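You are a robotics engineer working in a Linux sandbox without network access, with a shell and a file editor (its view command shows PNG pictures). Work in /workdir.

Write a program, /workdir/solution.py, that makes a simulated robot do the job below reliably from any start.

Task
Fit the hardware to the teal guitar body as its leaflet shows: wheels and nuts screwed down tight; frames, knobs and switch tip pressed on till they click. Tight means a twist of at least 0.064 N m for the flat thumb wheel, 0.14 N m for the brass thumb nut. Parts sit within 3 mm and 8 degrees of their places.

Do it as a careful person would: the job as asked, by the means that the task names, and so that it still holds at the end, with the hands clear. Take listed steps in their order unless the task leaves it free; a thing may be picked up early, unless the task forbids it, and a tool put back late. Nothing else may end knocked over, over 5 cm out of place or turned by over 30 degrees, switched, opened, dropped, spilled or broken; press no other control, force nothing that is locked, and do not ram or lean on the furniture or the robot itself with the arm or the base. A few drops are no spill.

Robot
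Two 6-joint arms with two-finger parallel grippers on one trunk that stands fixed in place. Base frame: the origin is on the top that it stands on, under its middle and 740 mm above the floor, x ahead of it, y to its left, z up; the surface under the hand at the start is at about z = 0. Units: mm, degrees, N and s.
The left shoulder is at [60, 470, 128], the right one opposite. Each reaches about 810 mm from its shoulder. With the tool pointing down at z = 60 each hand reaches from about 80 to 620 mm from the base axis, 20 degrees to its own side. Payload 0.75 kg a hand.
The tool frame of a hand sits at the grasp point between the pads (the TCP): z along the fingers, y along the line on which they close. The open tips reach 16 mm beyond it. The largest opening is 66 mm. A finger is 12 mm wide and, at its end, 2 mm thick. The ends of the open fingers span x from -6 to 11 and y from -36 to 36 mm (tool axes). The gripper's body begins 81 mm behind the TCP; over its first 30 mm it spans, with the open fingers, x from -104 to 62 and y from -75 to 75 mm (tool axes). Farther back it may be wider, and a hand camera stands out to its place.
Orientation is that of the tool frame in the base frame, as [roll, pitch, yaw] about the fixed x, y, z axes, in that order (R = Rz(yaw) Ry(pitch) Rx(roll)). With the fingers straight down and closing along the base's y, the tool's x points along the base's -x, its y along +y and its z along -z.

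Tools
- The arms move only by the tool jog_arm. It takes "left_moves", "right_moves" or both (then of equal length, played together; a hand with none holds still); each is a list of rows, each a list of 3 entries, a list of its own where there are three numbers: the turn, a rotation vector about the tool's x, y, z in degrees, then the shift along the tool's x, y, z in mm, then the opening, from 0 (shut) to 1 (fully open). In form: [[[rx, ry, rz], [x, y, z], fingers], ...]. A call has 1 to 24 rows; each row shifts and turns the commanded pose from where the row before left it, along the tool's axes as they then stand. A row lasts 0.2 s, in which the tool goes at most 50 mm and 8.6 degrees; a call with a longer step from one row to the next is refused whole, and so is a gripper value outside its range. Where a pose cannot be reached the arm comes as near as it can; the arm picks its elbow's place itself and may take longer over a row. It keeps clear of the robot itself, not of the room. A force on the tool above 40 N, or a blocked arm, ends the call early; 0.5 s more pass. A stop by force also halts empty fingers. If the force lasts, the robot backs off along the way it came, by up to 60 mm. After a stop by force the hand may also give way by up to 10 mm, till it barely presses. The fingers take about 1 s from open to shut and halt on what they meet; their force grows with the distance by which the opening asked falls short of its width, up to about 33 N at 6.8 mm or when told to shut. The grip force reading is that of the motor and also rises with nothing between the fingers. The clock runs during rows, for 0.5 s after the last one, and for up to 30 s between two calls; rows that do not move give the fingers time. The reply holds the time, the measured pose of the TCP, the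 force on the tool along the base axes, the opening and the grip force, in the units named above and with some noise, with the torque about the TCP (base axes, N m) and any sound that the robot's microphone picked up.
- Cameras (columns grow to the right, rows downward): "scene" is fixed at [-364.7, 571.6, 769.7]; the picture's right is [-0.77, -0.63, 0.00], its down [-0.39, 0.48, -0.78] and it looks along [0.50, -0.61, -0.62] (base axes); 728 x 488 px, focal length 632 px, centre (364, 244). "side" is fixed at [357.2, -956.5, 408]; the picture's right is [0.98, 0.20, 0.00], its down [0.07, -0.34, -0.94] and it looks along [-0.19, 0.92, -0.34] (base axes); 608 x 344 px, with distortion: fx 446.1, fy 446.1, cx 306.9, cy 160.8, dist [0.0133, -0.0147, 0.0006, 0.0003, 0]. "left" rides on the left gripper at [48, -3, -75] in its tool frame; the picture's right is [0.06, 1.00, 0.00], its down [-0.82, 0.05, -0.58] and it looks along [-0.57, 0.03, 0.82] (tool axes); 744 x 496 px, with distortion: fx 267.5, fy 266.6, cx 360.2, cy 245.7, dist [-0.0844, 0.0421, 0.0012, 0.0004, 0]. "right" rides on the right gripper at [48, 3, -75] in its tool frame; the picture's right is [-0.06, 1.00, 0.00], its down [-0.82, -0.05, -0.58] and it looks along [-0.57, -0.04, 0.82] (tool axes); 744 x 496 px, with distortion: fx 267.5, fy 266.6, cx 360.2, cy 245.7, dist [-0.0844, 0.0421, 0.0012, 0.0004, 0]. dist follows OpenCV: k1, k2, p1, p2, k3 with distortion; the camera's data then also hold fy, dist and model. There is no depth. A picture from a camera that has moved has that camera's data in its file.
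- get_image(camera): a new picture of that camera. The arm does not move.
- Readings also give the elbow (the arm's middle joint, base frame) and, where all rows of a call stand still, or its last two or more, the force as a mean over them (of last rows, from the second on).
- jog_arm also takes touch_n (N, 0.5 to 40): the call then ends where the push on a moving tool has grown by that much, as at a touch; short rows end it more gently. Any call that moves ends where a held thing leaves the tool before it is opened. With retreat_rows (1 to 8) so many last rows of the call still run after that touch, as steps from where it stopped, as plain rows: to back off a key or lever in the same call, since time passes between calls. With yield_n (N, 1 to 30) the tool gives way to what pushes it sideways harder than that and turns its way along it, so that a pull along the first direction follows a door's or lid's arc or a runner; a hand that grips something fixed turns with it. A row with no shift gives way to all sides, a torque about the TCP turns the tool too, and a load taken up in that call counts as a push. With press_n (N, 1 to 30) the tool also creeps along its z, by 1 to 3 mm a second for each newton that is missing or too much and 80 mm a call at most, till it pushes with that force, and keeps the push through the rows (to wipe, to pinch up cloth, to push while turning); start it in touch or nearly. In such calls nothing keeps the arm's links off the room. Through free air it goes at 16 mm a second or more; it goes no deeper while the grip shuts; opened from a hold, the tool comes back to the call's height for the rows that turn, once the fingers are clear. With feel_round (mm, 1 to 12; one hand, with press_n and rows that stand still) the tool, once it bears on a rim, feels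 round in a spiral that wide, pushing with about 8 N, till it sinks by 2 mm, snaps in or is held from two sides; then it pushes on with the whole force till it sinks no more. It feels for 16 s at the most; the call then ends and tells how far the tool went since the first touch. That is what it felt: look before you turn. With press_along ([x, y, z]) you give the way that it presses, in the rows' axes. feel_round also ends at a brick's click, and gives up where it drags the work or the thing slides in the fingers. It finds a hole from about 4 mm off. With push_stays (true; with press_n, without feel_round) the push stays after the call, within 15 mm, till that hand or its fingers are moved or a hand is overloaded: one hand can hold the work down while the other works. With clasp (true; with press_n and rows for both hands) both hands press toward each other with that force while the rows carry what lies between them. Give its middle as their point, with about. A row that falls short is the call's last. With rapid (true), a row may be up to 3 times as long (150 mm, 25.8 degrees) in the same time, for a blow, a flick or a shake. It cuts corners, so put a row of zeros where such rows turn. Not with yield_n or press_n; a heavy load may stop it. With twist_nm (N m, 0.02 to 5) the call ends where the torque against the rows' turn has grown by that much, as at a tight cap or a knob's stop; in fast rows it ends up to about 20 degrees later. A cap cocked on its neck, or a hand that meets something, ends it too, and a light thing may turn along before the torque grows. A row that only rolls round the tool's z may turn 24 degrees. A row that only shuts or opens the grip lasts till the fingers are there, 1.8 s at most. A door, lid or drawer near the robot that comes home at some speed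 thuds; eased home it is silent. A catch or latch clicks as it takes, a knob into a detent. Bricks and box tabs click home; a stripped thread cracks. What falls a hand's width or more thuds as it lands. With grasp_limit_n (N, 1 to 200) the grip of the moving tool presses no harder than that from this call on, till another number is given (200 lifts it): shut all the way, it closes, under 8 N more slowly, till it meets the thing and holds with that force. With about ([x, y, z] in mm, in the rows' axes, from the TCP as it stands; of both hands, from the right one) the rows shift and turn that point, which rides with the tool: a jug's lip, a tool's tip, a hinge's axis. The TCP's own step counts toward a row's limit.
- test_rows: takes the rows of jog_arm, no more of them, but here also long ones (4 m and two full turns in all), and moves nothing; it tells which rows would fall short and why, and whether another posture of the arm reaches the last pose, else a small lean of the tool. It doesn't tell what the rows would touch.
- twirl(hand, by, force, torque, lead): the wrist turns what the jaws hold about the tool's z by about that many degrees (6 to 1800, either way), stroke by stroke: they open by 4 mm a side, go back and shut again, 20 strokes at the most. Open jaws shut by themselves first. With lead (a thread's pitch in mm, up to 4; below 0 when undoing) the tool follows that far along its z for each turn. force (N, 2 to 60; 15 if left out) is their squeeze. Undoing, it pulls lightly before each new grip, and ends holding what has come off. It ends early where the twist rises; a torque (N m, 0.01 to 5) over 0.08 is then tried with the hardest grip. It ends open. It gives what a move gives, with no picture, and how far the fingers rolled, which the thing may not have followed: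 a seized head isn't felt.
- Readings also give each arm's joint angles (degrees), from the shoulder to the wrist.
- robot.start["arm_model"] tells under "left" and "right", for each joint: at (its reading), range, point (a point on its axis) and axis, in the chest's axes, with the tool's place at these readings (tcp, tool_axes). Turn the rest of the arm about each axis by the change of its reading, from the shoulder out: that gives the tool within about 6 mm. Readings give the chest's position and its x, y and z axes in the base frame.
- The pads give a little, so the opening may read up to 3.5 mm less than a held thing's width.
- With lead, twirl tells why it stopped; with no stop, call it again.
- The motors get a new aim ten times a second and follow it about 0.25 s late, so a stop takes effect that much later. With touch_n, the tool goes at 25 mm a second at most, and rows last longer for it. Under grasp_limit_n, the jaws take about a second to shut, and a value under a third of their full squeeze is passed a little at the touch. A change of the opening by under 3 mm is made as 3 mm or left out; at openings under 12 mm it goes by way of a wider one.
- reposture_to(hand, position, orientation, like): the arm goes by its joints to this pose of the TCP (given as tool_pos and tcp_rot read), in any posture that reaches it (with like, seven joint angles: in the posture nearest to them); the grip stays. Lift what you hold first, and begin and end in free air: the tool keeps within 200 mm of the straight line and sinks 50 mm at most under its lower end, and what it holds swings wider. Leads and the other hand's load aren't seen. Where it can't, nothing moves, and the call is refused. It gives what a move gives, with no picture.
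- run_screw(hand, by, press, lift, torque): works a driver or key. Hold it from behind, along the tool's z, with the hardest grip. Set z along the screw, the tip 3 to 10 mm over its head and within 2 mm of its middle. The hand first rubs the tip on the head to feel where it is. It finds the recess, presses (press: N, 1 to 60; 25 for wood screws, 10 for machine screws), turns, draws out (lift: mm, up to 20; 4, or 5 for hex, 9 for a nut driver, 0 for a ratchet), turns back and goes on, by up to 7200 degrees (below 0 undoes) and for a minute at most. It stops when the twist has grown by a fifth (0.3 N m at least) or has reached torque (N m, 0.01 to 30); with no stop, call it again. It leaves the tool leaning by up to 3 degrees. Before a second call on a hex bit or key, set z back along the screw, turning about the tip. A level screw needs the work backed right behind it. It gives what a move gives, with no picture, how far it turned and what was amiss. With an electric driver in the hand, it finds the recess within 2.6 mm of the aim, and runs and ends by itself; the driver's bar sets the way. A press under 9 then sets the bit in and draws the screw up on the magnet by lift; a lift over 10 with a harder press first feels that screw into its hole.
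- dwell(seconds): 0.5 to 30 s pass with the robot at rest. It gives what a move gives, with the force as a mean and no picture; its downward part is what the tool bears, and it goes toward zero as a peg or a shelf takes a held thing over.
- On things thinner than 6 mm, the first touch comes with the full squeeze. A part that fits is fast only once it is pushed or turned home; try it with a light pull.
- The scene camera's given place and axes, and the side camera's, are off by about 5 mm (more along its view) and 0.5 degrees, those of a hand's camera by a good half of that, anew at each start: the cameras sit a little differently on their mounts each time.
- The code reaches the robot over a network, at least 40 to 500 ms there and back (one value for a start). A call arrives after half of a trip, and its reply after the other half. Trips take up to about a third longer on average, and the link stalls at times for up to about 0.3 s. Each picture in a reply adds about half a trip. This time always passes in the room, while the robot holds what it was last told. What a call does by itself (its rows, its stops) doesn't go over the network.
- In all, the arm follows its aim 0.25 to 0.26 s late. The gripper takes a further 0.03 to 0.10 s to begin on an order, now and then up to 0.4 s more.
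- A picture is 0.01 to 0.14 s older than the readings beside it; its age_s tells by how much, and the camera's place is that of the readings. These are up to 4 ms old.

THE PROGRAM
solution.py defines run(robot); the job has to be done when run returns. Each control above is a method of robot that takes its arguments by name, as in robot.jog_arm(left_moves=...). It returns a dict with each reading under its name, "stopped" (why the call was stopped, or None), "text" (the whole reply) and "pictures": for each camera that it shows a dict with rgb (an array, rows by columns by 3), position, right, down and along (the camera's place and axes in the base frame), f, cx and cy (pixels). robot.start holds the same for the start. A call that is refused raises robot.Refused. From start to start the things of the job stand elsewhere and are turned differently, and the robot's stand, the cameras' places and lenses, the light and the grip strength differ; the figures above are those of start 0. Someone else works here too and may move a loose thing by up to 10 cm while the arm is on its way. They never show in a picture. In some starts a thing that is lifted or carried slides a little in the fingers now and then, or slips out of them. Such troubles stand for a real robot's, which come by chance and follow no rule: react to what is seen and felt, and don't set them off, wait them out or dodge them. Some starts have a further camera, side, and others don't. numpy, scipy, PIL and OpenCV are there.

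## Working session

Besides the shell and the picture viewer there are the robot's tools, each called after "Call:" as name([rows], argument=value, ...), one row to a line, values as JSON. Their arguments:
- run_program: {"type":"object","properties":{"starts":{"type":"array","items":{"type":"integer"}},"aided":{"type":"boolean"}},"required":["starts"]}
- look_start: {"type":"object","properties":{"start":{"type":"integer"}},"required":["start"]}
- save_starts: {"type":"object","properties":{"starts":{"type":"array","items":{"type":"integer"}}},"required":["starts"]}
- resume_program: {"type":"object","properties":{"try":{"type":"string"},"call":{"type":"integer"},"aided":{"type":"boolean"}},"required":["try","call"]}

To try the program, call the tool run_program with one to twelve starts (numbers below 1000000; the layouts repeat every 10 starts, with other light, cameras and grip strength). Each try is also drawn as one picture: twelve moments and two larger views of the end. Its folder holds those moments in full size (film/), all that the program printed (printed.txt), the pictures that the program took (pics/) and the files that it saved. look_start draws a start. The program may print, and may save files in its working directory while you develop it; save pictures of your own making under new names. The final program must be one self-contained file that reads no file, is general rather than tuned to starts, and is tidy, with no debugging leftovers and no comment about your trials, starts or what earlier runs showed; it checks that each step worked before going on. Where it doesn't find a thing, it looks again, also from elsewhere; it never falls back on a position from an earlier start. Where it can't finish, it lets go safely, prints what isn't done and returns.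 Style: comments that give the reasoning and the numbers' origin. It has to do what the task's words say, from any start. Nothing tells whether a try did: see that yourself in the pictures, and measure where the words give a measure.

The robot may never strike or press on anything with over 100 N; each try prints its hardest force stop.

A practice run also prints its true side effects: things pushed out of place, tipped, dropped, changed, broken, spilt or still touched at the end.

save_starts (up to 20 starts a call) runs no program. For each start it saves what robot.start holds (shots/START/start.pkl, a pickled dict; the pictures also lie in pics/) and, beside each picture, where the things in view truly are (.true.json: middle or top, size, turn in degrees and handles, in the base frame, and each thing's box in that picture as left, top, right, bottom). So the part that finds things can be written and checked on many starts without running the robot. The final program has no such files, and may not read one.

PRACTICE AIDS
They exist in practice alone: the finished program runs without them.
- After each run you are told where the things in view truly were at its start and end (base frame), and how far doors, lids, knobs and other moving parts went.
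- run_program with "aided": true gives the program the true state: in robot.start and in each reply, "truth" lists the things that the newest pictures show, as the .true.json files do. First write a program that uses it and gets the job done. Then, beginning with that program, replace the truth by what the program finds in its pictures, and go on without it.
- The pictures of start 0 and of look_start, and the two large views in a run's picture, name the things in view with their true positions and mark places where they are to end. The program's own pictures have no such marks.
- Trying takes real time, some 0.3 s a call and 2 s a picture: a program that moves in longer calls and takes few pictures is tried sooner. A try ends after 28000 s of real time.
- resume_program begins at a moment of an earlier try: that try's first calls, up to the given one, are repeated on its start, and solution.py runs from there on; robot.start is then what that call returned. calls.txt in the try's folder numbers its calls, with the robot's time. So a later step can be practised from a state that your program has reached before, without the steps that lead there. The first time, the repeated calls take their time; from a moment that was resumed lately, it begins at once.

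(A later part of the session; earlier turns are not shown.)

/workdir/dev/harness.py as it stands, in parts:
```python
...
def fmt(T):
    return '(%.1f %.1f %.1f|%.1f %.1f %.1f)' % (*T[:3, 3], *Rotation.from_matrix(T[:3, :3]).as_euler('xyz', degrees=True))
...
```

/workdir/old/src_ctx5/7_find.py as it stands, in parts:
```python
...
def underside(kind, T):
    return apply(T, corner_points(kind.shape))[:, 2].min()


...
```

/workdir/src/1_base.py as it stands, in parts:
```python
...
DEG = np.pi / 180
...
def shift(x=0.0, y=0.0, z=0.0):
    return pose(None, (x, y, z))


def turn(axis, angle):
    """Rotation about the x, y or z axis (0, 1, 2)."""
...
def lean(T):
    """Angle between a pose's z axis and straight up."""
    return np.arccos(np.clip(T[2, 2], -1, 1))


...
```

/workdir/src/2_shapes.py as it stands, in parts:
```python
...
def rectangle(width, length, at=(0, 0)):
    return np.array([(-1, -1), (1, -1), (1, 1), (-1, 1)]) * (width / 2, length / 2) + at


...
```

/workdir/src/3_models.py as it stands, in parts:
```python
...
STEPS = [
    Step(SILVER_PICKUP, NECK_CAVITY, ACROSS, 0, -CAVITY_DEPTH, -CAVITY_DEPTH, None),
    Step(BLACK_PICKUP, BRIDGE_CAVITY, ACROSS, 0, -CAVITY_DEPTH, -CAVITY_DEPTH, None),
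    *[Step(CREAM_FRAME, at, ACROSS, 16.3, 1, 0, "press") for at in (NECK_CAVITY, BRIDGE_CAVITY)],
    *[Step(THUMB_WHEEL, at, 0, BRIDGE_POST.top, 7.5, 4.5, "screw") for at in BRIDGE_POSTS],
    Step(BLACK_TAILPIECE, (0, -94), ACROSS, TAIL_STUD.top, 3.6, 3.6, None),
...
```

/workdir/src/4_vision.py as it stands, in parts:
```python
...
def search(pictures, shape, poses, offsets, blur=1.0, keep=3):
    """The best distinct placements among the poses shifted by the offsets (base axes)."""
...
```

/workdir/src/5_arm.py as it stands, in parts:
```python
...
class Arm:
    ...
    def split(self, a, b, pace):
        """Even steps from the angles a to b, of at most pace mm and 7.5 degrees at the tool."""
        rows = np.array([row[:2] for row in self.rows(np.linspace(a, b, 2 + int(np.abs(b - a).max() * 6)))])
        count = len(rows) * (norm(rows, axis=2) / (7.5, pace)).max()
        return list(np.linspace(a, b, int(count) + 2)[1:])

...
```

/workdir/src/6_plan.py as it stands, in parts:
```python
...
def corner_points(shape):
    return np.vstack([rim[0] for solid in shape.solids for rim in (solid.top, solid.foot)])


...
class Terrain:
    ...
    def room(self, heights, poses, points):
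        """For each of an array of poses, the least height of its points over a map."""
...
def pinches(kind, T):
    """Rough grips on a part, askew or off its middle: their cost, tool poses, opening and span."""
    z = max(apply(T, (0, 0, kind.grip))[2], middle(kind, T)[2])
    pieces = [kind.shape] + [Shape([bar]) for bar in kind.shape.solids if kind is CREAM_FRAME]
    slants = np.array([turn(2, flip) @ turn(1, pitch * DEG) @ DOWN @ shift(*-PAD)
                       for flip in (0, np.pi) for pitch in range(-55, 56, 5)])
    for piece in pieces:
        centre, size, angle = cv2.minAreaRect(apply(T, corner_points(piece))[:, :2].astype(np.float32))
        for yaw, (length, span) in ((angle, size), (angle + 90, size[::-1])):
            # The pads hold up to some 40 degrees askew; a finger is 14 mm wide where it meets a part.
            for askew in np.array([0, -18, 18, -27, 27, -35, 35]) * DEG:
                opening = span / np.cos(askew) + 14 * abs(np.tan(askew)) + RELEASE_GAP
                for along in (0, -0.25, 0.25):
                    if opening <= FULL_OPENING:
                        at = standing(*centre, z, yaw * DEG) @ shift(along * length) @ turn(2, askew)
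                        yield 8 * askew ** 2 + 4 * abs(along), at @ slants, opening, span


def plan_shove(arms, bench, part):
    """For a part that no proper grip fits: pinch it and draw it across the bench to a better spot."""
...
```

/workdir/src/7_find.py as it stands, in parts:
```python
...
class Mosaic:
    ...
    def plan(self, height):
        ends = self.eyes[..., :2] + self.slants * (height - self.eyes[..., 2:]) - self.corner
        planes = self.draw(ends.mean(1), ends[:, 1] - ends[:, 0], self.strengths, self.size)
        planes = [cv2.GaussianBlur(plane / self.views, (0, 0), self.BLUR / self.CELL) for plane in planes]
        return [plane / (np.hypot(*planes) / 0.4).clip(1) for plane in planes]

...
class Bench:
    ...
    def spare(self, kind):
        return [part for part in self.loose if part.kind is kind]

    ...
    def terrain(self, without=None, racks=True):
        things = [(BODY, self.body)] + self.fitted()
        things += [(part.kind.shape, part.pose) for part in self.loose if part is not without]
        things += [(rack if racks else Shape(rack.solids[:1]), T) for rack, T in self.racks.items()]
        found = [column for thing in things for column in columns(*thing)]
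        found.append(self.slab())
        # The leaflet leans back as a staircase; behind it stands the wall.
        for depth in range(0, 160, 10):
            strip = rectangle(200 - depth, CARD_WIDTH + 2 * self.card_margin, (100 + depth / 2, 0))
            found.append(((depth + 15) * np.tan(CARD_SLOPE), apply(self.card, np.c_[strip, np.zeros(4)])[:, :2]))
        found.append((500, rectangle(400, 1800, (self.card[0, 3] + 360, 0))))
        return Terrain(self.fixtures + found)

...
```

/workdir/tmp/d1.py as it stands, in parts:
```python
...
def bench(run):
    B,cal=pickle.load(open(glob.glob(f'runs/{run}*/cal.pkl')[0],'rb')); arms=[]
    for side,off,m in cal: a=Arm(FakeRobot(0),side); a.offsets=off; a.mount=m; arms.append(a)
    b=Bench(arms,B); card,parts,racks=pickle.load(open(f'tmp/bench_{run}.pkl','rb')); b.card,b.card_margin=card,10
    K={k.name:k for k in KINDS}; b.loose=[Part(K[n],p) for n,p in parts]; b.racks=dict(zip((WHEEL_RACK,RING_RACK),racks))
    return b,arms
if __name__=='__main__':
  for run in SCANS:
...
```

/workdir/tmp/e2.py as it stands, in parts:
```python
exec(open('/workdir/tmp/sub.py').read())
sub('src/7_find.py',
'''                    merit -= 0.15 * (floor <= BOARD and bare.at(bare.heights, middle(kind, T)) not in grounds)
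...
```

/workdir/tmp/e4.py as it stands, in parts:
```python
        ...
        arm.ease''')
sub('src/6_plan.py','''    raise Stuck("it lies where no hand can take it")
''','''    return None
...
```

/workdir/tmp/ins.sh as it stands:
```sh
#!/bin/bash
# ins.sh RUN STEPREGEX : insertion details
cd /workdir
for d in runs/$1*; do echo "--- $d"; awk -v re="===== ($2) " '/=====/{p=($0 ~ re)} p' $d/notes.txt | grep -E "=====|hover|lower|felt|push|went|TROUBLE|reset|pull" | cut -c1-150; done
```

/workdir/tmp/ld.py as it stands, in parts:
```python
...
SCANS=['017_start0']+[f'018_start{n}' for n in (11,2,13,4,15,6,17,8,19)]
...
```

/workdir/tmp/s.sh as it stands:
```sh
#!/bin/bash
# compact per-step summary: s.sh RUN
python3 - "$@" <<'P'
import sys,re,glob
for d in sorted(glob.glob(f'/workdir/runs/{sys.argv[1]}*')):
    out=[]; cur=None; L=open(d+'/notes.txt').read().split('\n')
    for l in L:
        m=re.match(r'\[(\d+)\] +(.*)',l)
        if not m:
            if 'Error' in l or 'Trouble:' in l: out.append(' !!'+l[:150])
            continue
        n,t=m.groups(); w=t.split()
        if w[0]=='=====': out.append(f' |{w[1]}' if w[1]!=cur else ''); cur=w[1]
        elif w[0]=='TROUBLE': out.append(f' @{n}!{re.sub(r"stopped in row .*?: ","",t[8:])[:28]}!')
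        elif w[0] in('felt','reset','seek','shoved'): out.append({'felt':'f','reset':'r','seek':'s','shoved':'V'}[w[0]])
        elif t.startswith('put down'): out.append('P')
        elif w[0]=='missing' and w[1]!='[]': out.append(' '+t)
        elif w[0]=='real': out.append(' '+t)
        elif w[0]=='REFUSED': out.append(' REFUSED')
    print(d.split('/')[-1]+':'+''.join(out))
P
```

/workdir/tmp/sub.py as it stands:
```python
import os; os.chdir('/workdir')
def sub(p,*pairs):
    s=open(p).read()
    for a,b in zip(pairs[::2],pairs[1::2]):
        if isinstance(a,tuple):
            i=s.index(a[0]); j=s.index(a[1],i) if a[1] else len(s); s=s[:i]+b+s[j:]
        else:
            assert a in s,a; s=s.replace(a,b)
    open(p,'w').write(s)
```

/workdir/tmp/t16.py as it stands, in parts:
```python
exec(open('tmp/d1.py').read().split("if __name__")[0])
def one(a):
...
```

View /workdir/tmp/a.png

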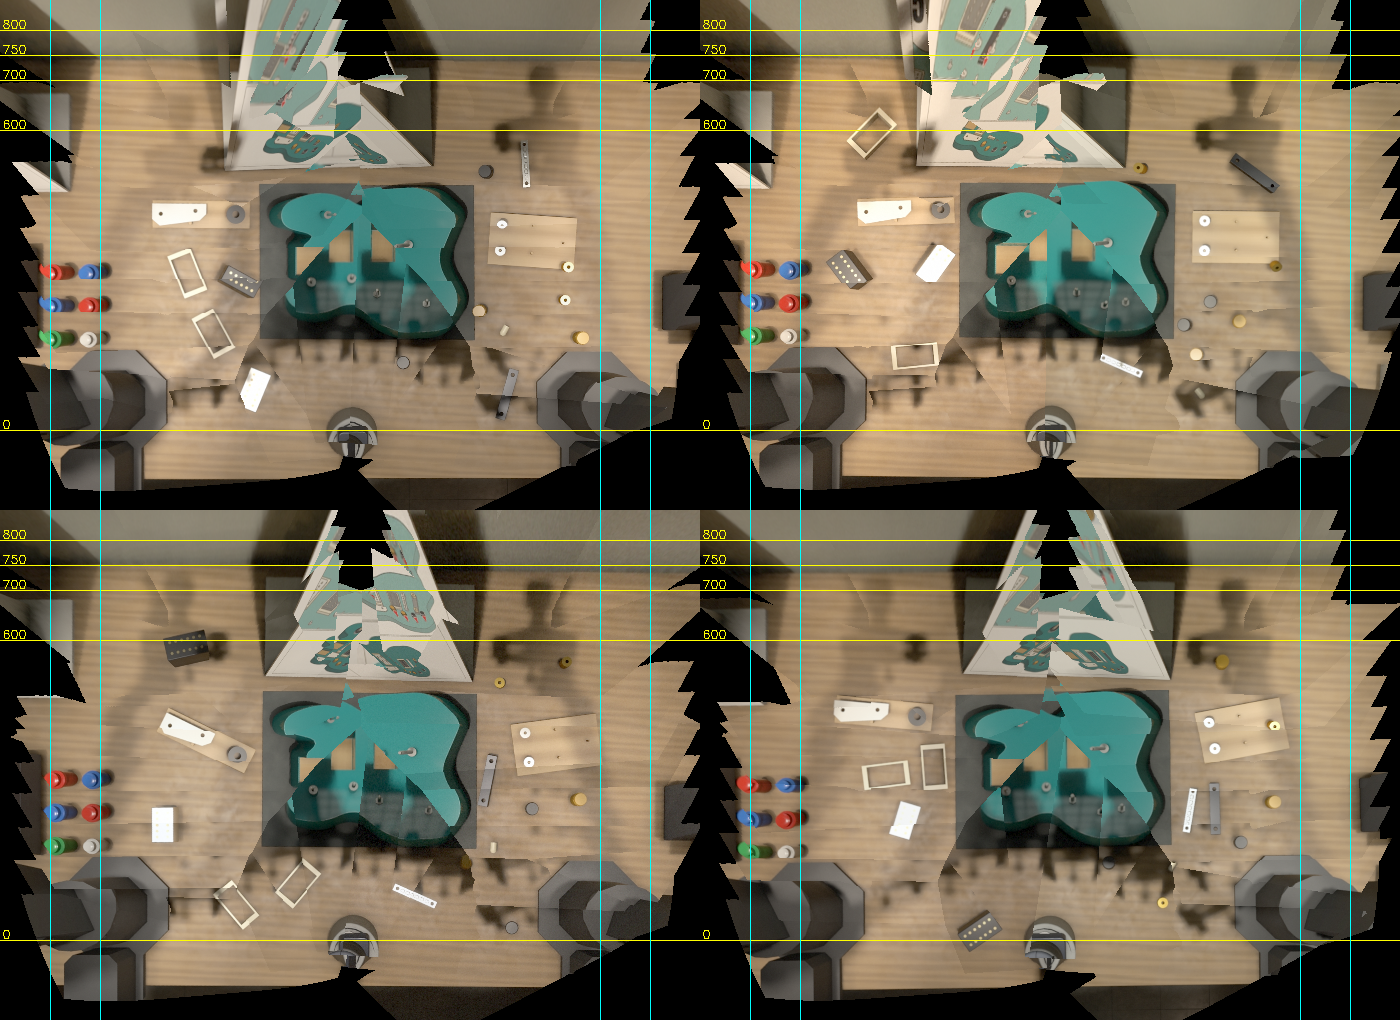

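```bash
cd /workdir && cat tmp/d1.py | head -30; python3 - <<'E'
exec(open('/workdir/tmp/sub.py').read())
sub('src/7_find.py',
'''        # The leaflet leans back as a staircase; behind it stands the wall.
''','''        # The leaflet leans back as a staircase; the wall stands 400 mm behind the body's origin.
''',
'rectangle(400, 1800, (self.card[0, 3] + 360, 0))','rectangle(400, 1800, (self.body[0, 3] + 600, 0))')
E
cat > tmp/t22.py <<'E'
# displaced parts: which have no plan?   t22.py N [seed0]
exec(open('tmp/d1.py').read().split("if __name__")[0])
def chain(b,arms,step,part):
    s=''
    for k in range(6):
        way=plan(arms,b,part,step)
        if not np.isfinite(way.cost):
            way=plan_shove(arms,b,part)
            if way is None: return s+'X'
        s+=way.purpose[0]
        if way.purpose=='fit': return s
        part.pose=way.goal
    return s+'X'
def cases(run,seed):
    rng=np.random.default_rng([seed,SCANS.index(run)]); b,arms=bench(run)
    for step in STEPS:
        part=b.spare(step.kind)[rng.integers(len(b.spare(step.kind)))]; T0=part.pose; ter=b.terrain(without=part); rims=corner_points(part.kind.shape)
        if underside(part.kind,T0)<3:
            for _ in range(50):
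                a=rng.uniform(0,7); T=shift(*rng.uniform(45,95)*np.array([np.cos(a),np.sin(a)]))@T0@(turn(2,rng.uniform(-.1,.1)) if lean(T0)<.1 else np.eye(4))
                if ter.room(ter.wide,T[None],rims)[0]>-3 and T[0,3]>-60: break
            part.pose=T; yield b,arms,step,part
        b.loose.remove(part); b.done.append(step)
def one(a):
    cv2.setNumThreads(1); out=[]
    for b,arms,step,part in cases(*a):
        T=part.pose; t=time.time(); s=chain(b,arms,step,part); out.append((a,STEPS.index(step),T,s,time.time()-t))
    return out
if __name__=='__main__':
    from multiprocessing import Pool
    from collections import Counter
    s0=int(sys.argv[2]) if len(sys.argv)>2 else 0
    R=sum(Pool(2).map(one,[(r,i) for r in SCANS for i in range(s0,s0+int(sys.argv[1]))],1),[])
    pickle.dump(R,open('tmp/t22.pkl','wb')); print(len(R),Counter(r[3] for r in R),'max t',max(r[4] for r in R))
    for a,i,T,s,t in R:
        if 'X' in s: print(SCANS.index(a[0]),a[1],i,STEPS[i].kind.name,fmt(T),s)
E
time python3 tmp/t22.py 4
```

```text
exec(open('tmp/ld.py').read())
Arm.allows=lambda s,T:True
def bench(run):
    B,cal=pickle.load(open(glob.glob(f'runs/{run}*/cal.pkl')[0],'rb')); arms=[]
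    for side,off,m in cal: a=Arm(FakeRobot(0),side); a.offsets=off; a.mount=m; arms.append(a)
    b=Bench(arms,B); card,parts,racks=pickle.load(open(f'tmp/bench_{run}.pkl','rb')); b.card,b.card_margin=card,10
    K={k.name:k for k in KINDS}; b.loose=[Part(K[n],p) for n,p in parts]; b.racks=dict(zip((WHEEL_RACK,RING_RACK),racks))
    return b,arms
if __name__=='__main__':
  for run in SCANS:
    b,arms=bench(run); print(run[4:], ' '.join(''.join(w[0] for w in p.kind.name.split()).upper()+'(%.0f,%.0f,%.0f|%.0f)'%(*p.pose[:3,3],heading(p.pose)/DEG) for p in b.loose), 'racks',*[fmt(T) for T in b.racks.values()])
  b,arms=bench('018_start4'); tip=[p for p in b.loose if p.kind is SWITCH_TIP][0]; print(fmt(tip.pose))
  tip.pose=pose(Rotation.from_euler('xyz',[90,0,-45.2],degrees=True).as_matrix(),(362.8,-413.7,12.2))
  h=holds(arms[0],b.terrain(without=tip),SWITCH_TIP,tip.pose); print(np.isfinite(h.cost).sum(), h.cost.min())
  b.loose.append(Part(THUMB_NUT,pose(Rotation.from_euler('xyz',[-90,-15,-78.5],degrees=True).as_matrix(),(328.2,-411.5,9.3))))
  h=holds(arms[0],b.terrain(without=tip),SWITCH_TIP,tip.pose); print(np.isfinite(h.cost).sum(), h.cost.min())multiprocessing.pool.RemoteTraceback: 
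"""
Traceback (most recent call last):
  File "/workdir/tmp/t22.py", line 26, in one
    for b,arms,step,part in cases(*a):
                            ~~~~~^^^^
  File "/workdir/tmp/t22.py", line 15, in cases
    rng=np.random.default_rng([seed,SCANS.index(run)]); b,arms=bench(run)
                                                               ~~~~~^^^^^
  File "<string>", line 5, in bench
TypeError: Arm.__init__() missing 1 required positional argument: 'sounds'
"""

The above exception was the direct cause of the following exception:

Traceback (most recent call last):
  File "/workdir/tmp/t22.py", line 33, in <module>
    R=sum(Pool(2).map(one,[(r,i) for r in SCANS for i in range(s0,s0+int(sys.argv[1]))],1),[])
          ~~~~~~~~~~~^^^^^^^^^^^^^^^^^^^^^^^^^^^^^^^^^^^^^^^^^^^^^^^^^^^^^^^^^^^^^^^^^^^^^
TypeError: Arm.__init__() missing 1 required positional argument: 'sounds'

real	0m0.887s
user	0m0.930s
sys	0m0.222s
```

```bash
cd /workdir && sed -i 's/Arm(FakeRobot(0),side)/Arm(FakeRobot(0),side,[])/' tmp/d1.py && time python3 tmp/t22.py 5
```

```text
620 Counter({'f': 518, 'rf': 46, 'sf': 31, 'X': 13, 'srf': 9, 'ssf': 2, 'rrrf': 1}) max t 12.310492277145386
3 1 13 black knob (-56.4 -180.2 -0.1|0.1 0.0 -1.5) X
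3 2 14 black knob (-39.3 -176.9 -0.1|0.1 0.0 5.7) X
5 1 7 bridge (56.1 -111.9 -0.5|0.0 0.4 160.6) X
5 3 7 bridge (82.7 -74.0 -0.5|0.0 0.4 159.4) X
6 0 7 bridge (34.2 -163.8 -0.9|-0.1 -0.2 161.0) X
6 1 7 bridge (87.7 -50.4 -0.9|-0.1 -0.2 158.6) X
6 4 7 bridge (41.2 -124.6 -0.9|-0.1 -0.2 152.3) X
7 1 1 black pickup (-38.3 204.8 -1.5|0.4 -0.4 31.6) X
7 3 1 black pickup (-19.8 225.2 -1.5|0.4 -0.3 31.3) X
7 4 1 black pickup (-57.3 163.1 -1.5|0.4 -0.4 37.0) X
8 3 1 black pickup (7.4 273.7 -0.9|-0.3 0.0 8.8) X
9 0 0 silver pickup (-2.9 203.3 -0.6|-0.1 0.1 18.2) X
9 2 0 silver pickup (1.6 245.4 -0.6|-0.1 0.1 18.4) X
real	4m56.969s
user	9m28.135s
sys	0m9.202s
```

```bash
cd /workdir && cp tmp/t22.pkl tmp/t22_a.pkl && cat > tmp/t23.py <<'E'
exec(open('tmp/t22.py').read().split("if __name__=='__main__':\n    from multi")[0])
def redo(r):
    cv2.setNumThreads(1); a,i,T,s,t=r
    for b,arms,step,part in cases(*a):
        if step is STEPS[i]:
            t=time.time(); T=part.pose; s=chain(b,arms,step,part); return f'{SCANS.index(a[0])} {a[1]} {i} {step.kind.name} {fmt(T)} {s} {time.time()-t:.0f}s'
if __name__=='__main__':
    from multiprocessing import Pool
    R=[r for r in pickle.load(open('tmp/t22_a.pkl','rb')) if 'X' in r[3]]
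    print('\n'.join(Pool(2).map(redo,R,1)))
E
python3 - <<'E'
exec(open('/workdir/tmp/sub.py').read())
sub('src/6_plan.py',
'''            # The pads hold up to some 40 degrees askew; a finger is 14 mm wide where it meets a part.
            for askew in np.array([0, -18, 18, -27, 27, -35, 35]) * DEG:
''','''            # Jaws that shut askew turn the part square; a finger is 14 mm wide where it meets it.
            for askew in np.array([0, -18, 18, -27, 27, -35, 35, -45, 45, -55, 55]) * DEG:
''',
'for along in (0, -0.25, 0.25):','for along in (0, -0.25, 0.25, -0.4, 0.4) if length > 40 else (0, -0.25, 0.25):')
E
python3 tmp/t23.py
```

```text
3 1 13 black knob (-56.4 -180.2 -0.1|0.1 0.0 -1.5) X 1s
3 2 14 black knob (-39.3 -176.9 -0.1|0.1 0.0 5.7) X 1s
5 1 7 bridge (56.1 -111.9 -0.5|0.0 0.4 160.6) ssf 1s
5 3 7 bridge (82.7 -74.0 -0.5|0.0 0.4 159.4) srrf 1s
6 0 7 bridge (34.2 -163.8 -0.9|-0.1 -0.2 161.0) ssf 1s
6 1 7 bridge (87.7 -50.4 -0.9|-0.1 -0.2 158.6) srrf 1s
6 4 7 bridge (41.2 -124.6 -0.9|-0.1 -0.2 152.3) ssf 1s
7 1 1 black pickup (-38.3 204.8 -1.5|0.4 -0.4 31.6) X 0s
7 3 1 black pickup (-19.8 225.2 -1.5|0.4 -0.3 31.3) X 0s
7 4 1 black pickup (-57.3 163.1 -1.5|0.4 -0.4 37.0) X 0s
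8 3 1 black pickup (7.4 273.7 -0.9|-0.3 0.0 8.8) X 0s
9 0 0 silver pickup (-2.9 203.3 -0.6|-0.1 0.1 18.2) X 0s
9 2 0 silver pickup (1.6 245.4 -0.6|-0.1 0.1 18.4) X 0s
```

```bash
cd /workdir && cat > tmp/t24.py <<'E'
import glob,re,sys,numpy as np
np.set_printoptions(precision=1,suppress=True,linewidth=200)
D={}
for d in sorted(glob.glob('/workdir/runs/02[2-9]*')+glob.glob('/workdir/runs/03*')):
    cur=None
    for l in open(d+'/notes.txt'):
        m=re.search(r'===== (\d+)',l)
        if m: cur=int(m.group(1))
        m=re.search(r'inspect \((\S+) (\S+) (\S+)\|(\S+) (\S+) (\S+)\) (\S+) \d+ T.* tilt (\d+) z \[(\S+), (\S+)\]',l)
        if m: D.setdefault(cur,[]).append((d[-11:],[float(x) for x in m.groups()]))
for k in sorted(D):
    A=np.array([v for _,v in D[k]]); ok=(A[:,7]<=1)&(A[:,6]>.7)&(np.abs(A[:,8]-np.median(A[:,8]))<=1)
    print(k,ok.sum(),'min',A[ok,:7].min(0),'max',A[ok,:7].max(0),'sd',A[ok,:6].std(0))
    for (d,v),o in zip(D[k],ok):
        if not o: print('      ',d,v)
E
python3 tmp/t24.py; tmp/ins.sh 025 "11" | cut -c1-220
```

```text
0 29 min [-0.1 -1.3 -2.6 -1.9 -0.9 -0.7  1.1] max [1.1 2.4 0.9 2.8 0.4 0.9 1.4] sd [0.3 0.8 0.9 1.2 0.3 0.3]
1 28 min [-1.5 -1.  -1.4 -1.9 -0.7 -0.2  0.7] max [ 0.7  0.7 -0.   0.8  4.1  1.1  1.1] sd [0.4 0.5 0.3 0.8 0.8 0.3]
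       023_start32 [0.26, -0.1, -0.36, -1.74, 0.41, 0.2, 0.64, 0.0, 24.0, 58.0]
6 27 min [-0.7 -0.2 -1.4 -1.5 -0.8 -0.6  0.8] max [0.6 1.2 1.8 2.6 1.1 0.5 1. ] sd [0.3 0.4 0.7 0.8 0.4 0.2]
7 26 min [-0.7 -0.5 -2.6 -2.8 -0.8 -0.8  0.9] max [ 0.5  0.7 -0.7  0.5  0.4  0.6  1.1] sd [0.3 0.3 0.5 0.7 0.3 0.3]
       023_start32 [-0.07, -0.7, -2.51, 0.36, -0.05, 0.03, 0.32, 90.0, 42.0, 56.0]
       023_start32 [3.94, -1.8, 13.3, -1.72, -0.62, -0.71, 0.43, 90.0, 42.0, 56.0]
       023_start32 [0.08, -0.12, -1.88, 0.66, 0.18, -0.01, 0.25, 90.0, 42.0, 56.0]
       023_start32 [-0.1, 0.11, -0.19, -0.51, -0.12, -0.01, 0.26, 90.0, 42.0, 56.0]
       023_start32 [0.2, 0.07, 0.9, -1.4, 0.21, -0.31, 0.32, 90.0, 42.0, 56.0]
       023_start32 [-0.09, -0.26, -0.33, -0.19, 0.59, -0.66, 0.26, 90.0, 42.0, 56.0]
       023_start32 [-0.04, -0.25, -1.07, 0.28, -0.13, 0.93, 0.21, 90.0, 42.0, 56.0]
       023_start32 [0.3, 0.16, -0.54, -0.71, 0.24, -0.08, 0.29, 90.0, 42.0, 56.0]
8 2 min [-0.2 -0.5  4.   0.2  0.3  0.   1. ] max [-0.1 -0.2  4.2  0.5  0.5  0.   1. ] sd [0.1 0.1 0.1 0.1 0.1 0. ]
       024_start32 [-0.5, -0.04, 1.42, 1.06, -0.88, -0.0, 1.02, 0.0, 57.0, 69.0]
10 25 min [-1.1 -0.5 -0.  -2.3 -2.6  0.   0.7] max [ 0.1  0.9  1.7 -0.1  0.8  0.   1.1] sd [0.3 0.4 0.5 0.6 1.1 0. ]
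11 24 min [-0.4 -0.7 -0.6 -0.2 -0.8 -0.9  1. ] max [ 0.6  0.6  0.4  0.3  0.3 -0.   1. ] sd [0.2 0.4 0.2 0.1 0.2 0.2]
       025_start64 [1.54, 0.13, 2.95, 4.56, 1.04, -2.22, 1.05, 5.0, 48.0, 60.0]
--- runs/025_start64
[757] ===== 11 pickguard  
[774] hover [ 0.26 -0.24  3.62]
[775]     lower 7.0 [ 1.11  0.25 -0.01] [ 1.2 -2.4 11.2]
[777]     lower 7.0 [ 1.   -0.34 -0.39] [ 1.17 -4.43  9.99]
[778]   <  press_n=5 feel_round=3 press_along=[0.01 0.   1.  ] the left went: [0.3, -1.6, -2.6] | row 10: sank [cmd=meas]
[778] felt [ 1.28 -1.53 -2.89] [-1.4   0.04  7.43]
[780]     lower 7.0 [-0.33  0.07 -2.67] [ 1.33 -2.86  9.39]
[780] lowered [ 0.96 -1.46 -2.67] of 5.8 T[266.0, 41.0] yaw -93.0 tilt 5 z [48.0, 60.0]
--- runs/025_start71
[821] ===== 11 pickguard  
[840] hover [1.1  1.26 2.29]
[842]     lower 7.0 [ 1.7  -0.33 -0.15] [ 1.01 -3.85 10.07]
[844]     lower 7.0 [ 1.78 -0.41 -0.08] [ 1.64 -4.21 10.44]
[845]   <  press_n=5 feel_round=3 press_along=[ 0.01 -0.    1.  ] the left went: [-2.6, 0.0, -6.1] | row 10: sank [cmd=meas]
[845] felt [-1.01 -0.31 -5.99] [ 0.35 -0.2   7.16]
[847]     lower 7.0 [ 0.68 -0.81 -6.07] [ 0.11 -0.32  9.96]
[847] lowered [-0.32 -1.12 -6.07] of 5.8 T[264.0, 42.0] yaw -91.0 tilt 0 z [49.0, 52.0]
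--- runs/025_start72
[762] ===== 11 pickguard  
[782] hover [0.52 0.19 3.22]
[783]     lower 7.0 [-0.06 -1.04 -2.84] [ 0.  -0.7  2.2]
[785]     lower 7.0 [ 0.46  0.02 -6.05] [-0.73  2.02  8.44]
[787]     lower 7.0 [ 0.48 -0.87 -5.97] [-1.08  1.79 10.39]
[787] lowered [ 0.89 -1.89 -5.97] of 5.8 T[264.0, 41.0] yaw -91.0 tilt 0 z [49.0, 52.0]
--- runs/025_start73
[777] ===== 11 pickguard  
[794] hover [0.48 0.18 2.53]
[795]     lower 7.0 [ 0.03 -0.75 -2.36] [ 0.1 -2.2  2.7]
[796]     lower 7.0 [-0.39  0.09 -6.38] [-0.4 -0.4  7.9]
[798]     lower 7.0 [ 0.34 -0.54 -6.38] [ 2.1  -3.81 10.47]
[798] lowered [-0.02 -1.19 -6.38] of 5.8 T[265.0, 42.0] yaw -90.0 tilt 0 z [49.0, 52.0]
--- runs/025_start75
--- runs/025_start76
[761] ===== 11 pickguard  
[779] hover [-0.48 -0.3   2.83]
[780]     lower 7.0 [ 1.83  0.53 -3.75] [ 0.2 -1.1  2.5]
[782]     lower 7.0 [ 0.22 -0.48 -5.92] [ 1.07 -4.18 10.24]
[784]     lower 7.0 [ 0.    0.   -5.92] [ 0.35 -3.03  9.79]
[784] lowered [ 2.05  0.05 -5.92] of 5.8 T[265.0, 42.0] yaw -90.0 tilt 0 z [49.0, 52.0]
--- runs/025_start77
--- runs/025_start78
[776] ===== 11 pickguard  
[793] hover [-0.99  0.13  2.98]
[794]     lower 7.0 [-0.83  0.12 -4.3 ] [-2.   3.6  0.4]
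[796]     lower 7.0 [ 0.43 -0.08 -6.18] [-1.16  0.99  7.1 ]
[798]     lower 7.0 [ 0.03 -0.13 -6.25] [-0.68  1.3   8.25]
[798] lowered [-0.37 -0.1  -6.25] of 5.8 T[264.0, 42.0] yaw -91.0 tilt 0 z [49.0, 52.0]
```

```bash
cd /workdir && for s in 64 71 73; do echo "--- $s"; sed -n '/===== 12/,/===== 13/p' runs/025_start$s/notes.txt | grep -v "  body\| rack \|cand" | cut -c1-175; done
```

```text
--- 64
[784] ===== 12 switch tip  
[785] plan switch tip right 9.0 (365.5 -413.8 12.3|90.0 -0.0 -45.6) tool (350.4 -428.6 21.6|0.0 40.0 -135.6) fit 
[789] spot (-1.12 0.17 1.50|-0.05 -3.87 -0.00) z 5.9 1.01 41 
[791] spot (0.18 0.43 0.01|-0.03 -1.95 -0.00) z 5.4 0.86 41 
[795] at grip [0.64 0.82 0.24]
[796] shut 11.5 [1.38 0.84 0.37]
[800] in hand (2.01 -0.05 1.25|0.00 -0.47 0.02) 0.78 23 w 11.3
[802] in hand (0.31 -0.12 -0.17|-0.02 -1.24 0.06) 0.88 50 w 11.3
[804] in hand (0.35 -0.15 -0.28|-0.08 -1.73 0.13) 0.89 75 w 11.3
[807] hover [ 0.58 -0.26  3.39]
[808]     lower 7.0 [ 1.72 -0.45 -1.21] [1.9 1.  2.6]
[811]     lower 7.0 [ 1.26 -0.54 -1.19] [-1.97  1.04  8.97]
[812]   <  press_n=5 feel_round=3 press_along=[0.72 0.03 0.69] the right went: [-0.1, -10.2, -9.5] | row 10: sank [cmd=meas]
[812] felt [  0.77 -11.01 -10.83] [-0.51  1.21  8.36]
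[812] lowered [  0.77 -11.01 -10.83] of 10.3 
[812] TROUBLE it did not go onto its place
[814] ===== 12 switch tip held 
[816] in hand (0.06 -0.02 -0.11|0.00 -0.67 0.01) 0.83 24 w 11.3
[818] in hand (0.08 -0.01 -0.20|0.06 -1.14 -0.06) 0.73 48 w 11.3
[820] in hand (0.14 0.01 -0.33|0.14 -1.43 -0.14) 0.82 72 w 11.3
[823] hover [ 0.   -0.61  2.51]
[824]     lower 7.0 [ 1.33  1.14 -1.31] [0.8 0.5 7.9]
[826]     lower 7.0 [ 0.89  2.57 -2.13] [1.22 4.2  6.66]
[827]   <  press_n=5 feel_round=3 press_along=[0.71 0.03 0.7 ] the right went: [0.3, 0.8, -5.2] | row 10: sank [cmd=meas]
[827] felt [ 0.51  3.25 -7.28] [0.86 3.04 7.15]
[829]     lower 7.0 [ 0.31 -0.57 -7.48] [4.49 7.89 7.89]
[829] lowered [ 0.82  2.67 -7.48] of 10.3 
[830] push 12 [-0.49 -0.76 -0.49] [ 3.19  7.6  10.37] 11.3 []
[836] regrip [  0.55  -1.01 -18.92] 
[843]   again [-0.17 -0.56  0.01]
[845]   <  heard: snap
[845] push 12 [ 0.21 -0.22 -5.62] [ 0.49 -1.08  6.75] 10.8 ['snap']
[848] ===== 13 black knob  
--- 71
[851] ===== 12 switch tip  
[852] plan switch tip right 11.6 (585.5 -304.7 6.2|89.9 -0.0 -177.4) tool (585.2 -296.7 18.7|-0.0 0.1 -87.4) regrip (510.0 -289.5 6.3|90.0 0.0 0.0)
[855] spot (-2.81 -0.13 0.70|-0.05 3.93 0.01) z -0.2 0.94 43 
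[857] spot (0.12 0.10 -0.00|-0.04 0.78 0.00) z -0.1 0.94 43 
[862] at grip [-0.14 -0.9   0.5 ]
[863] shut 11.5 [-1.53 -0.99 -1.59]
[865] in hand (-0.31 0.02 0.91|0.00 1.12 0.03) 0.95 22 w 11.5
[868] in hand (-0.24 -0.08 0.30|0.00 0.56 0.05) 1.0 22 w 11.5
[872]     lower 7.0 [-0.73  0.38 -1.44] [0.9 0.3 3.1]
[874]     lower 7.0 [ 1.8   1.07 -1.79] [3.07 1.53 9.84]
[874] put down (510.0 -289.5 6.3|90.0 0.0 0.0) sunk 1.8
[878] plan switch tip right 8.5 (511.8 -288.4 6.3|90.0 0.0 0.0) tool (511.8 -309.6 15.6|0.0 40.0 -90.0) fit 
[881] spot (-1.27 0.78 -0.93|0.00 1.16 -0.00) z -0.8 0.8 41 
[883] spot (0.19 0.76 -0.12|-0.01 -0.21 0.00) z -1.5 0.8 41 
[888] at grip [-0.32  0.27 -0.04]
[889] shut 10.9 [ 0.1   0.27 -0.13]
[893] in hand (-0.23 0.01 0.13|-0.07 -0.47 0.08) 0.74 23 w 10.9
[895] in hand (-1.47 -0.04 3.78|-0.00 8.10 0.05) 0.87 46 w 10.9
[897] in hand (-0.18 -0.04 0.30|-0.04 0.30 0.12) 0.85 66 w 10.9
[900] hover [0.35 0.5  2.79]
[901]     lower 7.0 [-0.94  1.25 -1.89] [ 1.3 -0.7  3.3]
[903]     lower 7.0 [-0.95  0.55 -1.95] [ 1.78  4.47 10.99]
[904]   <  press_n=5 feel_round=3 press_along=[0.84 0.05 0.54] the right went: [-4.0, -8.2, -10.1] | row 10: sank [cmd=meas]
[904] felt [ -5.05  -7.94 -12.61] [1.68 2.46 8.  ]
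[904] lowered [ -5.05  -7.94 -12.61] of 10.3 
[904] TROUBLE it did not go onto its place
[906] ===== 12 switch tip held 
[907] in hand (0.02 -0.05 0.00|0.06 0.10 -0.01) 0.91 22 w 10.9
[909] in hand (0.33 0.02 -0.56|0.01 -0.17 -0.04) 0.73 22 w 10.9
[913]     lower 4.0 [-0.2   0.26  3.06] [0.8 1.4 1.9]
[914]     lower 4.0 [-0.6   0.16 -0.78] [1.2 0.4 2. ]
[915]     lower 4.0 [-0.45  0.27 -4.12] [0.9 1.1 5. ]
[918]     lower 4.0 [ 0.28  0.32 -5.31] [-3.45 -1.81 11.08]
[918] put down (200.9 -365.2 6.3|-90.0 0.0 -60.0) sunk 5.3
[921] TROUBLE the grip does not suit the place
[923] ===== 12 switch tip  
[924] plan switch tip right 9.6 (200.7 -364.7 6.3|-90.0 0.0 -60.0) tool (218.5 -354.4 16.3|-0.0 35.0 30.0) fit 
[926] spot (-0.59 0.84 0.15|-0.06 0.92 0.00) z -0.8 0.86 41 
[928] spot (0.35 1.11 -0.33|-0.05 0.60 -0.00) z -2.0 0.92 41 
[931] at grip [-0.09 -0.98  0.21]
[932] shut 11.2 [-1.17  0.1  -0.04]
[935] in hand (-0.45 -0.01 -0.41|-0.02 0.45 0.03) 0.67 21 w 10.9
[937] in hand (-0.43 0.03 -0.57|0.03 1.12 -0.06) 0.79 42 w 11.2
[939] in hand (-0.30 0.00 -0.78|0.06 1.36 -0.09) 0.84 63 w 11.2
[943] hover [ 1.53 -1.72  2.25]
[945]     lower 7.0 [ 0.34 -1.55 -0.14] [-0.86  1.31 11.4 ]
[947]     lower 7.0 [ 0.11 -2.37 -0.34] [ 4.28  5.67 11.83]
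[948]   <  press_n=5 feel_round=3 press_along=[0.82 0.04 0.57] the right went: [-4.2, -9.5, -14.4] | row 10: sank [cmd=meas]
[948] felt [ -4.   -12.21 -15.34] [-0.89 -0.25  7.22]
[948] lowered [ -4.   -12.21 -15.34] of 10.3 
[948] TROUBLE it did not go onto its place
[950] ===== 12 switch tip held 
[952] in hand (0.14 0.06 -0.23|0.02 0.09 -0.05) 1.0 21 w 11.2
[954] in hand (0.07 0.05 -0.24|0.06 0.65 -0.10) 0.95 42 w 11.2
[956] in hand (0.17 0.06 -0.39|0.08 0.76 -0.14) 0.97 63 w 11.2
[959] hover [ 0.09 -0.14  3.69]
[960]     lower 7.0 [ 0.71 -0.13 -1.45] [1.8 1.4 3.4]
[962]     lower 7.0 [-0.08 -0.02 -5.5 ] [2.55 8.79 8.53]
[964]     lower 7.0 [-0.03  0.02 -6.97] [3.28 8.41 8.39]
[966]     lower 7.0 [ 0.28 -0.05 -7.21] [ 9.57 15.14  8.96]
[966] lowered [ 0.17 -0.05 -7.21] of 10.3 
[967] push 12 [-0.36 -0.31 -0.27] [ 8.04 16.56 13.63] 10.9 []
[973] regrip [ -0.03   2.81 -22.24] 
[978]   again [0.68 0.48 0.24]
[980] push 12 [-0.22  0.01 -1.09] [ 3.7  -3.21  9.8 ] 10.6 []
[981]   <  heard: snap
[981] push 16 [-0.23  0.23 -5.69] [ 6.46 -5.94 13.57] 10.6 ['snap']
[984] ===== 13 black knob  
--- 73
[802] ===== 12 switch tip  
[803] plan switch tip right 5.5 (320.7 -393.6 6.2|90.0 0.0 -165.1) tool (306.2 -383.8 18.5|0.0 30.0 176.9) shove (260.7 -373.6 6.2|90.0 0.0 -165.1)
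[807] spot (-1.33 -0.49 -0.02|0.00 3.60 -0.00) z -0.6 0.91 35 
[809] spot (0.15 -0.89 0.42|0.02 1.51 0.00) z -1.5 0.87 35 
[812] at grip [0.43 0.17 0.46]
[813] shut 20.9 [-0.05  0.26 -0.02]
[814]   <  right hand out of reach, approached as far as the arm can: row 2 (row 2: the arm would meet the robot's body; short by 5.0 mm and 0.0 degrees)
[815] reset [-0.95 -0.11 -0.62] [ 0.9 -0.2  1.4]
[815] TROUBLE the arm cannot get there
[817] ===== 12 switch tip held 
[818] in hand (-1.12 -0.05 0.21|-0.01 0.11 0.08) 0.31 35 w 20.9
[821] in hand (-0.13 0.01 -0.20|-0.03 -0.05 0.04) 0.06 35 w 20.9
[825]     lower 4.8 [0.32 0.15 0.16] [0.8 1.  2.1]
[827]     lower 4.8 [0.32 0.03 0.06] [-2.84 -1.93  8.53]
[827] put down (260.9 -365.2 6.3|90.0 0.0 120.0) sunk -0.1
[830] TROUBLE the grip does not suit the place
[832] ===== 12 switch tip  
[833] plan switch tip right 9.6 (261.2 -365.2 6.3|90.0 0.0 120.0) tool (278.9 -355.0 16.3|-0.0 35.0 30.0) fit 
[835] spot (-8.77 0.93 5.81|-0.03 73.65 0.02) z -0.9 1.08 35 
[836] plan switch tip right 8.6 (261.9 -354.7 5.4|-90.0 -0.0 -133.7) tool (276.7 -368.8 16.3|-0.0 35.0 -43.7) fit 
[838] spot (-1.03 -0.90 18.09|0.00 -179.86 0.11) z -0.0 0.88 54 
[839] plan switch tip right 8.9 (275.7 -366.5 6.3|-89.9 -0.0 46.2) tool (260.9 -352.3 16.4|-0.0 34.9 136.2) fit 
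[842] spot (-1.14 1.09 14.26|0.00 178.25 -0.66) z -1.1 0.99 54 
[843] plan switch tip right 9.5 (264.6 -357.4 5.2|-89.7 0.0 -132.0) tool (279.7 -371.1 16.4|0.0 34.7 -42.0) fit 
[846] spot (-2.13 0.07 -6.57|-0.06 1.71 -0.01) z -1.2 0.83 41 
[848] spot (0.26 1.05 -0.02|-0.07 0.09 0.00) z -2.3 0.79 40 
[851] at grip [ 0.01 -0.4   0.62]
[852] shut 11.0 [-0.11 -0.32  0.42]
[856] in hand (0.19 -0.07 -0.35|0.14 0.13 -0.15) 0.96 23 w 11.0
[858] in hand (0.35 -0.03 -0.62|0.18 0.16 -0.24) 0.91 46 w 11.0
[860] in hand (0.40 -0.07 -0.75|0.27 0.39 -0.35) 0.88 69 w 11.0
[863] hover [-0.47  0.64  4.45]
[864]     lower 7.0 [ 0.49  0.46 -0.3 ] [0.8 1.  2.9]
[866]     lower 7.0 [-0.74  0.99 -3.85] [-0.43  2.88  7.43]
[868]     lower 7.0 [ 0.03  0.36 -6.88] [0.35 4.11 7.72]
[870]     lower 7.0 [ 0.02 -0.57 -9.92] [3.87 9.41 6.7 ]
[871]   <  heard: snap
[872]     lower 7.0 [  0.08   0.14 -11.35] [4.5  8.89 7.98]
[874]     lower 7.0 [ -0.06  -0.1  -11.46] [2.84 6.48 8.14]
[874] lowered [ -0.67   0.83 -11.46] of 10.3 
[877] ===== 13 black knob  
```

```bash
cd /workdir && for r in 022 023 024 025; do tmp/s.sh $r; done | sed -E 's/^([^:]*):.*\|12([^|]*).*/\1 \2/' | grep -v "|"; grep -h "plan switch tip" runs/02[345]*/notes.txt | cut -c1-150
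```

```text
022_start20:
022_start21 P 
022_start22 sPf @827!it is not between the finger! @850!it is not between the finger! @898!it is not between the finger!f @974!it is not between the finger!s @1029!it did not go onto its place! @1046!it did not go onto its place!f @1077!it is not between the finger!sf 
022_start23:
022_start25 P 
022_start26 Pf @905!it did not go onto its place!f 
022_start27:
022_start28 Vs 
022_start29:
023_start30 P 
023_start33  @780!it lies where no hand can ta! @782!it lies where no hand can ta! @784!it lies where no hand can ta! @786!it lies where no hand can ta! @788!it lies where no hand can ta! @790!it lies where no hand can ta! @792!it lies where no hand can ta! @793!it lies where no hand can ta! @794!it lies where no hand can ta! @795!it lies where no hand can ta! @796!it lies where no hand can ta! @797!it lies where no hand can ta! @798!it lies where no hand can ta! @799!it lies where no hand can ta! real 781 cpu 59
023_start34 f 
023_start37 P @884!the held thing left the tool! 
023_start39 Vs 
023_start46 P 
024_start32 P @889!the held thing left the tool! 
024_start33 Vsf @867!it did not go onto its place!f 
024_start41 P 
024_start55 P @1082!it did not go onto its place!rf 
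024_start58 s @853!it did not go onto its place!r @875!the arm cannot get there! @896!the held thing left the tool! @932!it did not click!P @955!the grip does not suit the p!s @1005!it did not go onto its place!f 
024_start59 Vs @865!the held thing left the tool! 
024_start60 Pf @860!the held thing left the tool! 
024_start64 ssss @911!it lies where no hand can ta!s @928!it lies where no hand can ta!s @945!it lies where no hand can ta! real 901 cpu 124
025_start64 f @812!it did not go onto its place!f 
025_start71 Pf @904!it did not go onto its place!P @921!the grip does not suit the p!f @948!it did not go onto its place! 
025_start72 P 
025_start73 r @815!the arm cannot get there!P @830!the grip does not suit the p! 
025_start76 P 
025_start78 Vs 
[858] plan switch tip right 11.8 (211.5 -311.1 6.2|90.0 0.0 -120.5) tool (204.6 -307.0 18.7|0.0 0.0 -30.5) regrip (515.2 -350.9 6.3|90.0 0.0 -30.0)
[883] plan switch tip right 8.5 (516.5 -351.9 6.3|90.0 0.0 -30.0) tool (505.9 -370.2 15.6|0.0 40.0 -120.0) fit 
[762] plan switch tip right 9.0 (363.7 -413.9 12.2|90.0 -0.0 -45.7) tool (348.6 -428.7 21.6|0.0 40.0 -135.7) fit 
[829] plan switch tip right 11.6 (155.6 -249.9 6.2|90.0 -0.0 -123.4) tool (144.0 -242.2 18.7|0.0 -0.0 146.6) regrip (330.0 -430.5 6.3|-90.0 0.0 0.0)
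[856] plan switch tip right 8.5 (323.8 -430.9 6.3|-90.0 0.0 0.0) tool (323.8 -410.4 16.3|-0.0 35.0 90.0) fit 
[749] plan switch tip right 5.6 (100.9 -367.4 6.2|90.0 -0.0 102.8) tool (113.4 -359.4 18.4|0.0 15.0 67.8) shove (120.9 -327.4 6.2|90.0 -0.0 102.8)
[778] plan switch tip right 9.3 (120.7 -333.3 6.2|90.0 -0.0 103.7) tool (140.5 -328.5 16.3|0.0 35.0 13.7) fit 
[796] plan switch tip right 11.6 (197.1 -286.0 6.2|90.0 -0.0 -92.4) tool (189.1 -285.7 18.7|-0.0 0.0 -2.4) regrip (519.1 -365.2 6.3|90.0 0.0 -120.0)
[819] plan switch tip right 8.5 (519.1 -367.0 6.3|90.0 0.0 -120.0) tool (500.8 -356.4 15.6|-0.0 40.0 150.0) fit 
[834] plan switch tip right 11.6 (246.5 -283.5 6.2|90.0 0.0 -120.4) tool (239.6 -279.5 18.7|0.0 -0.0 -30.4) regrip (264.8 -350.9 6.3|90.0 0.0 30.0)
[861] plan switch tip right 8.4 (263.5 -351.4 6.3|90.0 0.0 30.0) tool (274.1 -369.7 15.6|-0.0 40.0 -60.0) fit 
[814] plan switch tip right 1.4 (324.8 -392.0 6.2|90.0 -0.0 -152.7) tool (323.9 -382.0 20.9|-0.0 5.0 9.3) shove (284.8 -392.0 6.2|90.0 -0.0 -152.7)
[843] plan switch tip right 8.7 (277.7 -392.9 6.1|90.0 -0.0 -165.0) tool (273.2 -376.0 19.6|-0.0 -45.0 -75.0) fit 
[841] plan switch tip right 11.6 (584.9 -304.4 6.1|89.9 -0.0 -177.9) tool (584.6 -296.4 18.7|-0.0 0.1 -87.9) regrip (510.0 -289.5 6.3|90.0 0.0 0.0)
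[865] plan switch tip right 8.5 (510.8 -289.9 6.3|90.0 0.0 0.0) tool (510.8 -311.0 15.6|0.0 40.0 -90.0) fit 
[1034] plan switch tip right 13.3 (81.0 -293.4 6.2|90.0 0.0 -57.0) tool (77.7 -295.6 18.1|0.0 20.0 33.0) regrip (515.2 -429.1 6.3|90.0 0.0 -150.0)
[1057] plan switch tip right 8.6 (514.7 -429.2 6.3|90.0 0.0 -150.0) tool (506.0 -414.1 19.6|0.0 -45.0 -60.0) fit 
[807] plan switch tip right 0.6 (500.3 -262.8 6.2|90.0 0.0 43.6) tool (503.1 -274.6 18.4|0.0 15.0 -136.4) shove (480.3 -302.8 6.2|90.0 0.0 43.6)
[826] plan switch tip right 8.4 (447.4 -289.0 6.1|90.0 -0.0 11.0) tool (450.9 -307.0 19.0|-0.0 -50.0 101.0) fit 
[983] plan switch tip left 8.0 (389.9 180.2 6.2|90.0 -0.0 -170.2) tool (387.1 196.5 20.1|-0.0 -40.0 -80.2) fit 
[812] plan switch tip right 5.3 (98.3 -369.4 6.2|90.0 0.0 102.6) tool (109.4 -358.1 18.4|0.0 15.0 75.6) shove (158.3 -329.4 6.2|90.0 0.0 102.6)
[841] plan switch tip right 9.2 (155.6 -333.8 6.1|89.9 -0.0 103.7) tool (175.4 -329.0 16.4|0.0 34.9 13.7) fit 
[809] plan switch tip right 11.7 (208.6 -313.3 6.2|90.0 0.0 -120.7) tool (201.7 -309.3 18.7|0.0 0.0 -30.7) regrip (515.2 -410.9 6.3|90.0 0.0 -30.0)
[832] plan switch tip right 8.4 (515.7 -411.8 6.3|90.0 0.0 -30.0) tool (506.5 -427.7 19.0|0.0 -50.0 60.0) fit 
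[763] plan switch tip left 9.3 (177.2 278.0 12.3|89.9 0.0 160.5) tool (182.4 292.6 24.0|0.0 -34.9 -109.5) fit 
[893] plan switch tip right 9.3 (362.0 -415.9 12.2|90.0 -0.0 -33.2) tool (352.0 -431.3 25.0|-0.0 -50.0 56.8) fit 
[785] plan switch tip right 9.0 (365.5 -413.8 12.3|90.0 -0.0 -45.6) tool (350.4 -428.6 21.6|0.0 40.0 -135.6) fit 
[852] plan switch tip right 11.6 (585.5 -304.7 6.2|89.9 -0.0 -177.4) tool (585.2 -296.7 18.7|-0.0 0.1 -87.4) regrip (510.0 -289.5 6.3|90.0 0.0 0.0)
[878] plan switch tip right 8.5 (511.8 -288.4 6.3|90.0 0.0 0.0) tool (511.8 -309.6 15.6|0.0 40.0 -90.0) fit 
[924] plan switch tip right 9.6 (200.7 -364.7 6.3|-90.0 0.0 -60.0) tool (218.5 -354.4 16.3|-0.0 35.0 30.0) fit 
[792] plan switch tip right 8.8 (226.1 -276.2 6.3|90.0 -0.0 74.1) tool (242.9 -281.0 19.6|-0.0 -45.0 164.1) fit 
[797] plan switch tip right 11.6 (247.5 -281.7 5.8|89.7 -0.0 -115.3) tool (240.3 -278.3 18.7|-0.0 0.3 -25.3) regrip (264.8 -350.9 6.3|90.0 0.0 30.0)
[825] plan switch tip right 8.4 (264.2 -350.4 6.3|90.0 0.0 30.0) tool (274.8 -368.7 15.6|-0.0 40.0 -60.0) fit 
[803] plan switch tip right 5.5 (320.7 -393.6 6.2|90.0 0.0 -165.1) tool (306.2 -383.8 18.5|0.0 30.0 176.9) shove (260.7 -373.6 6.2|90.0 0.0 -165.1)
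[833] plan switch tip right 9.6 (261.2 -365.2 6.3|90.0 0.0 120.0) tool (278.9 -355.0 16.3|-0.0 35.0 30.0) fit 
[836] plan switch tip right 8.6 (261.9 -354.7 5.4|-90.0 -0.0 -133.7) tool (276.7 -368.8 16.3|-0.0 35.0 -43.7) fit 
[839] plan switch tip right 8.9 (275.7 -366.5 6.3|-89.9 -0.0 46.2) tool (260.9 -352.3 16.4|-0.0 34.9 136.2) fit 
[843] plan switch tip right 9.5 (264.6 -357.4 5.2|-89.7 0.0 -132.0) tool (279.7 -371.1 16.4|0.0 34.7 -42.0) fit 
[789] plan switch tip right 11.7 (195.9 -287.6 6.2|90.0 -0.0 -91.8) tool (187.9 -287.3 18.7|-0.0 0.0 -1.8) regrip (519.1 -365.2 6.3|90.0 0.0 -120.0)
[812] plan switch tip right 8.5 (521.2 -365.2 6.3|90.0 0.0 -120.0) tool (502.9 -354.6 15.6|-0.0 40.0 150.0) fit 
[803] plan switch tip right 0.6 (502.2 -264.4 6.2|90.0 0.0 43.7) tool (505.1 -276.2 18.4|0.0 15.0 -136.3) shove (482.2 -304.4 6.2|90.0 0.0 43.7)
[832] plan switch tip right 8.4 (478.3 -303.2 6.1|90.0 0.0 44.8) tool (493.2 -318.3 15.6|-0.0 40.0 -45.2) fit 
```

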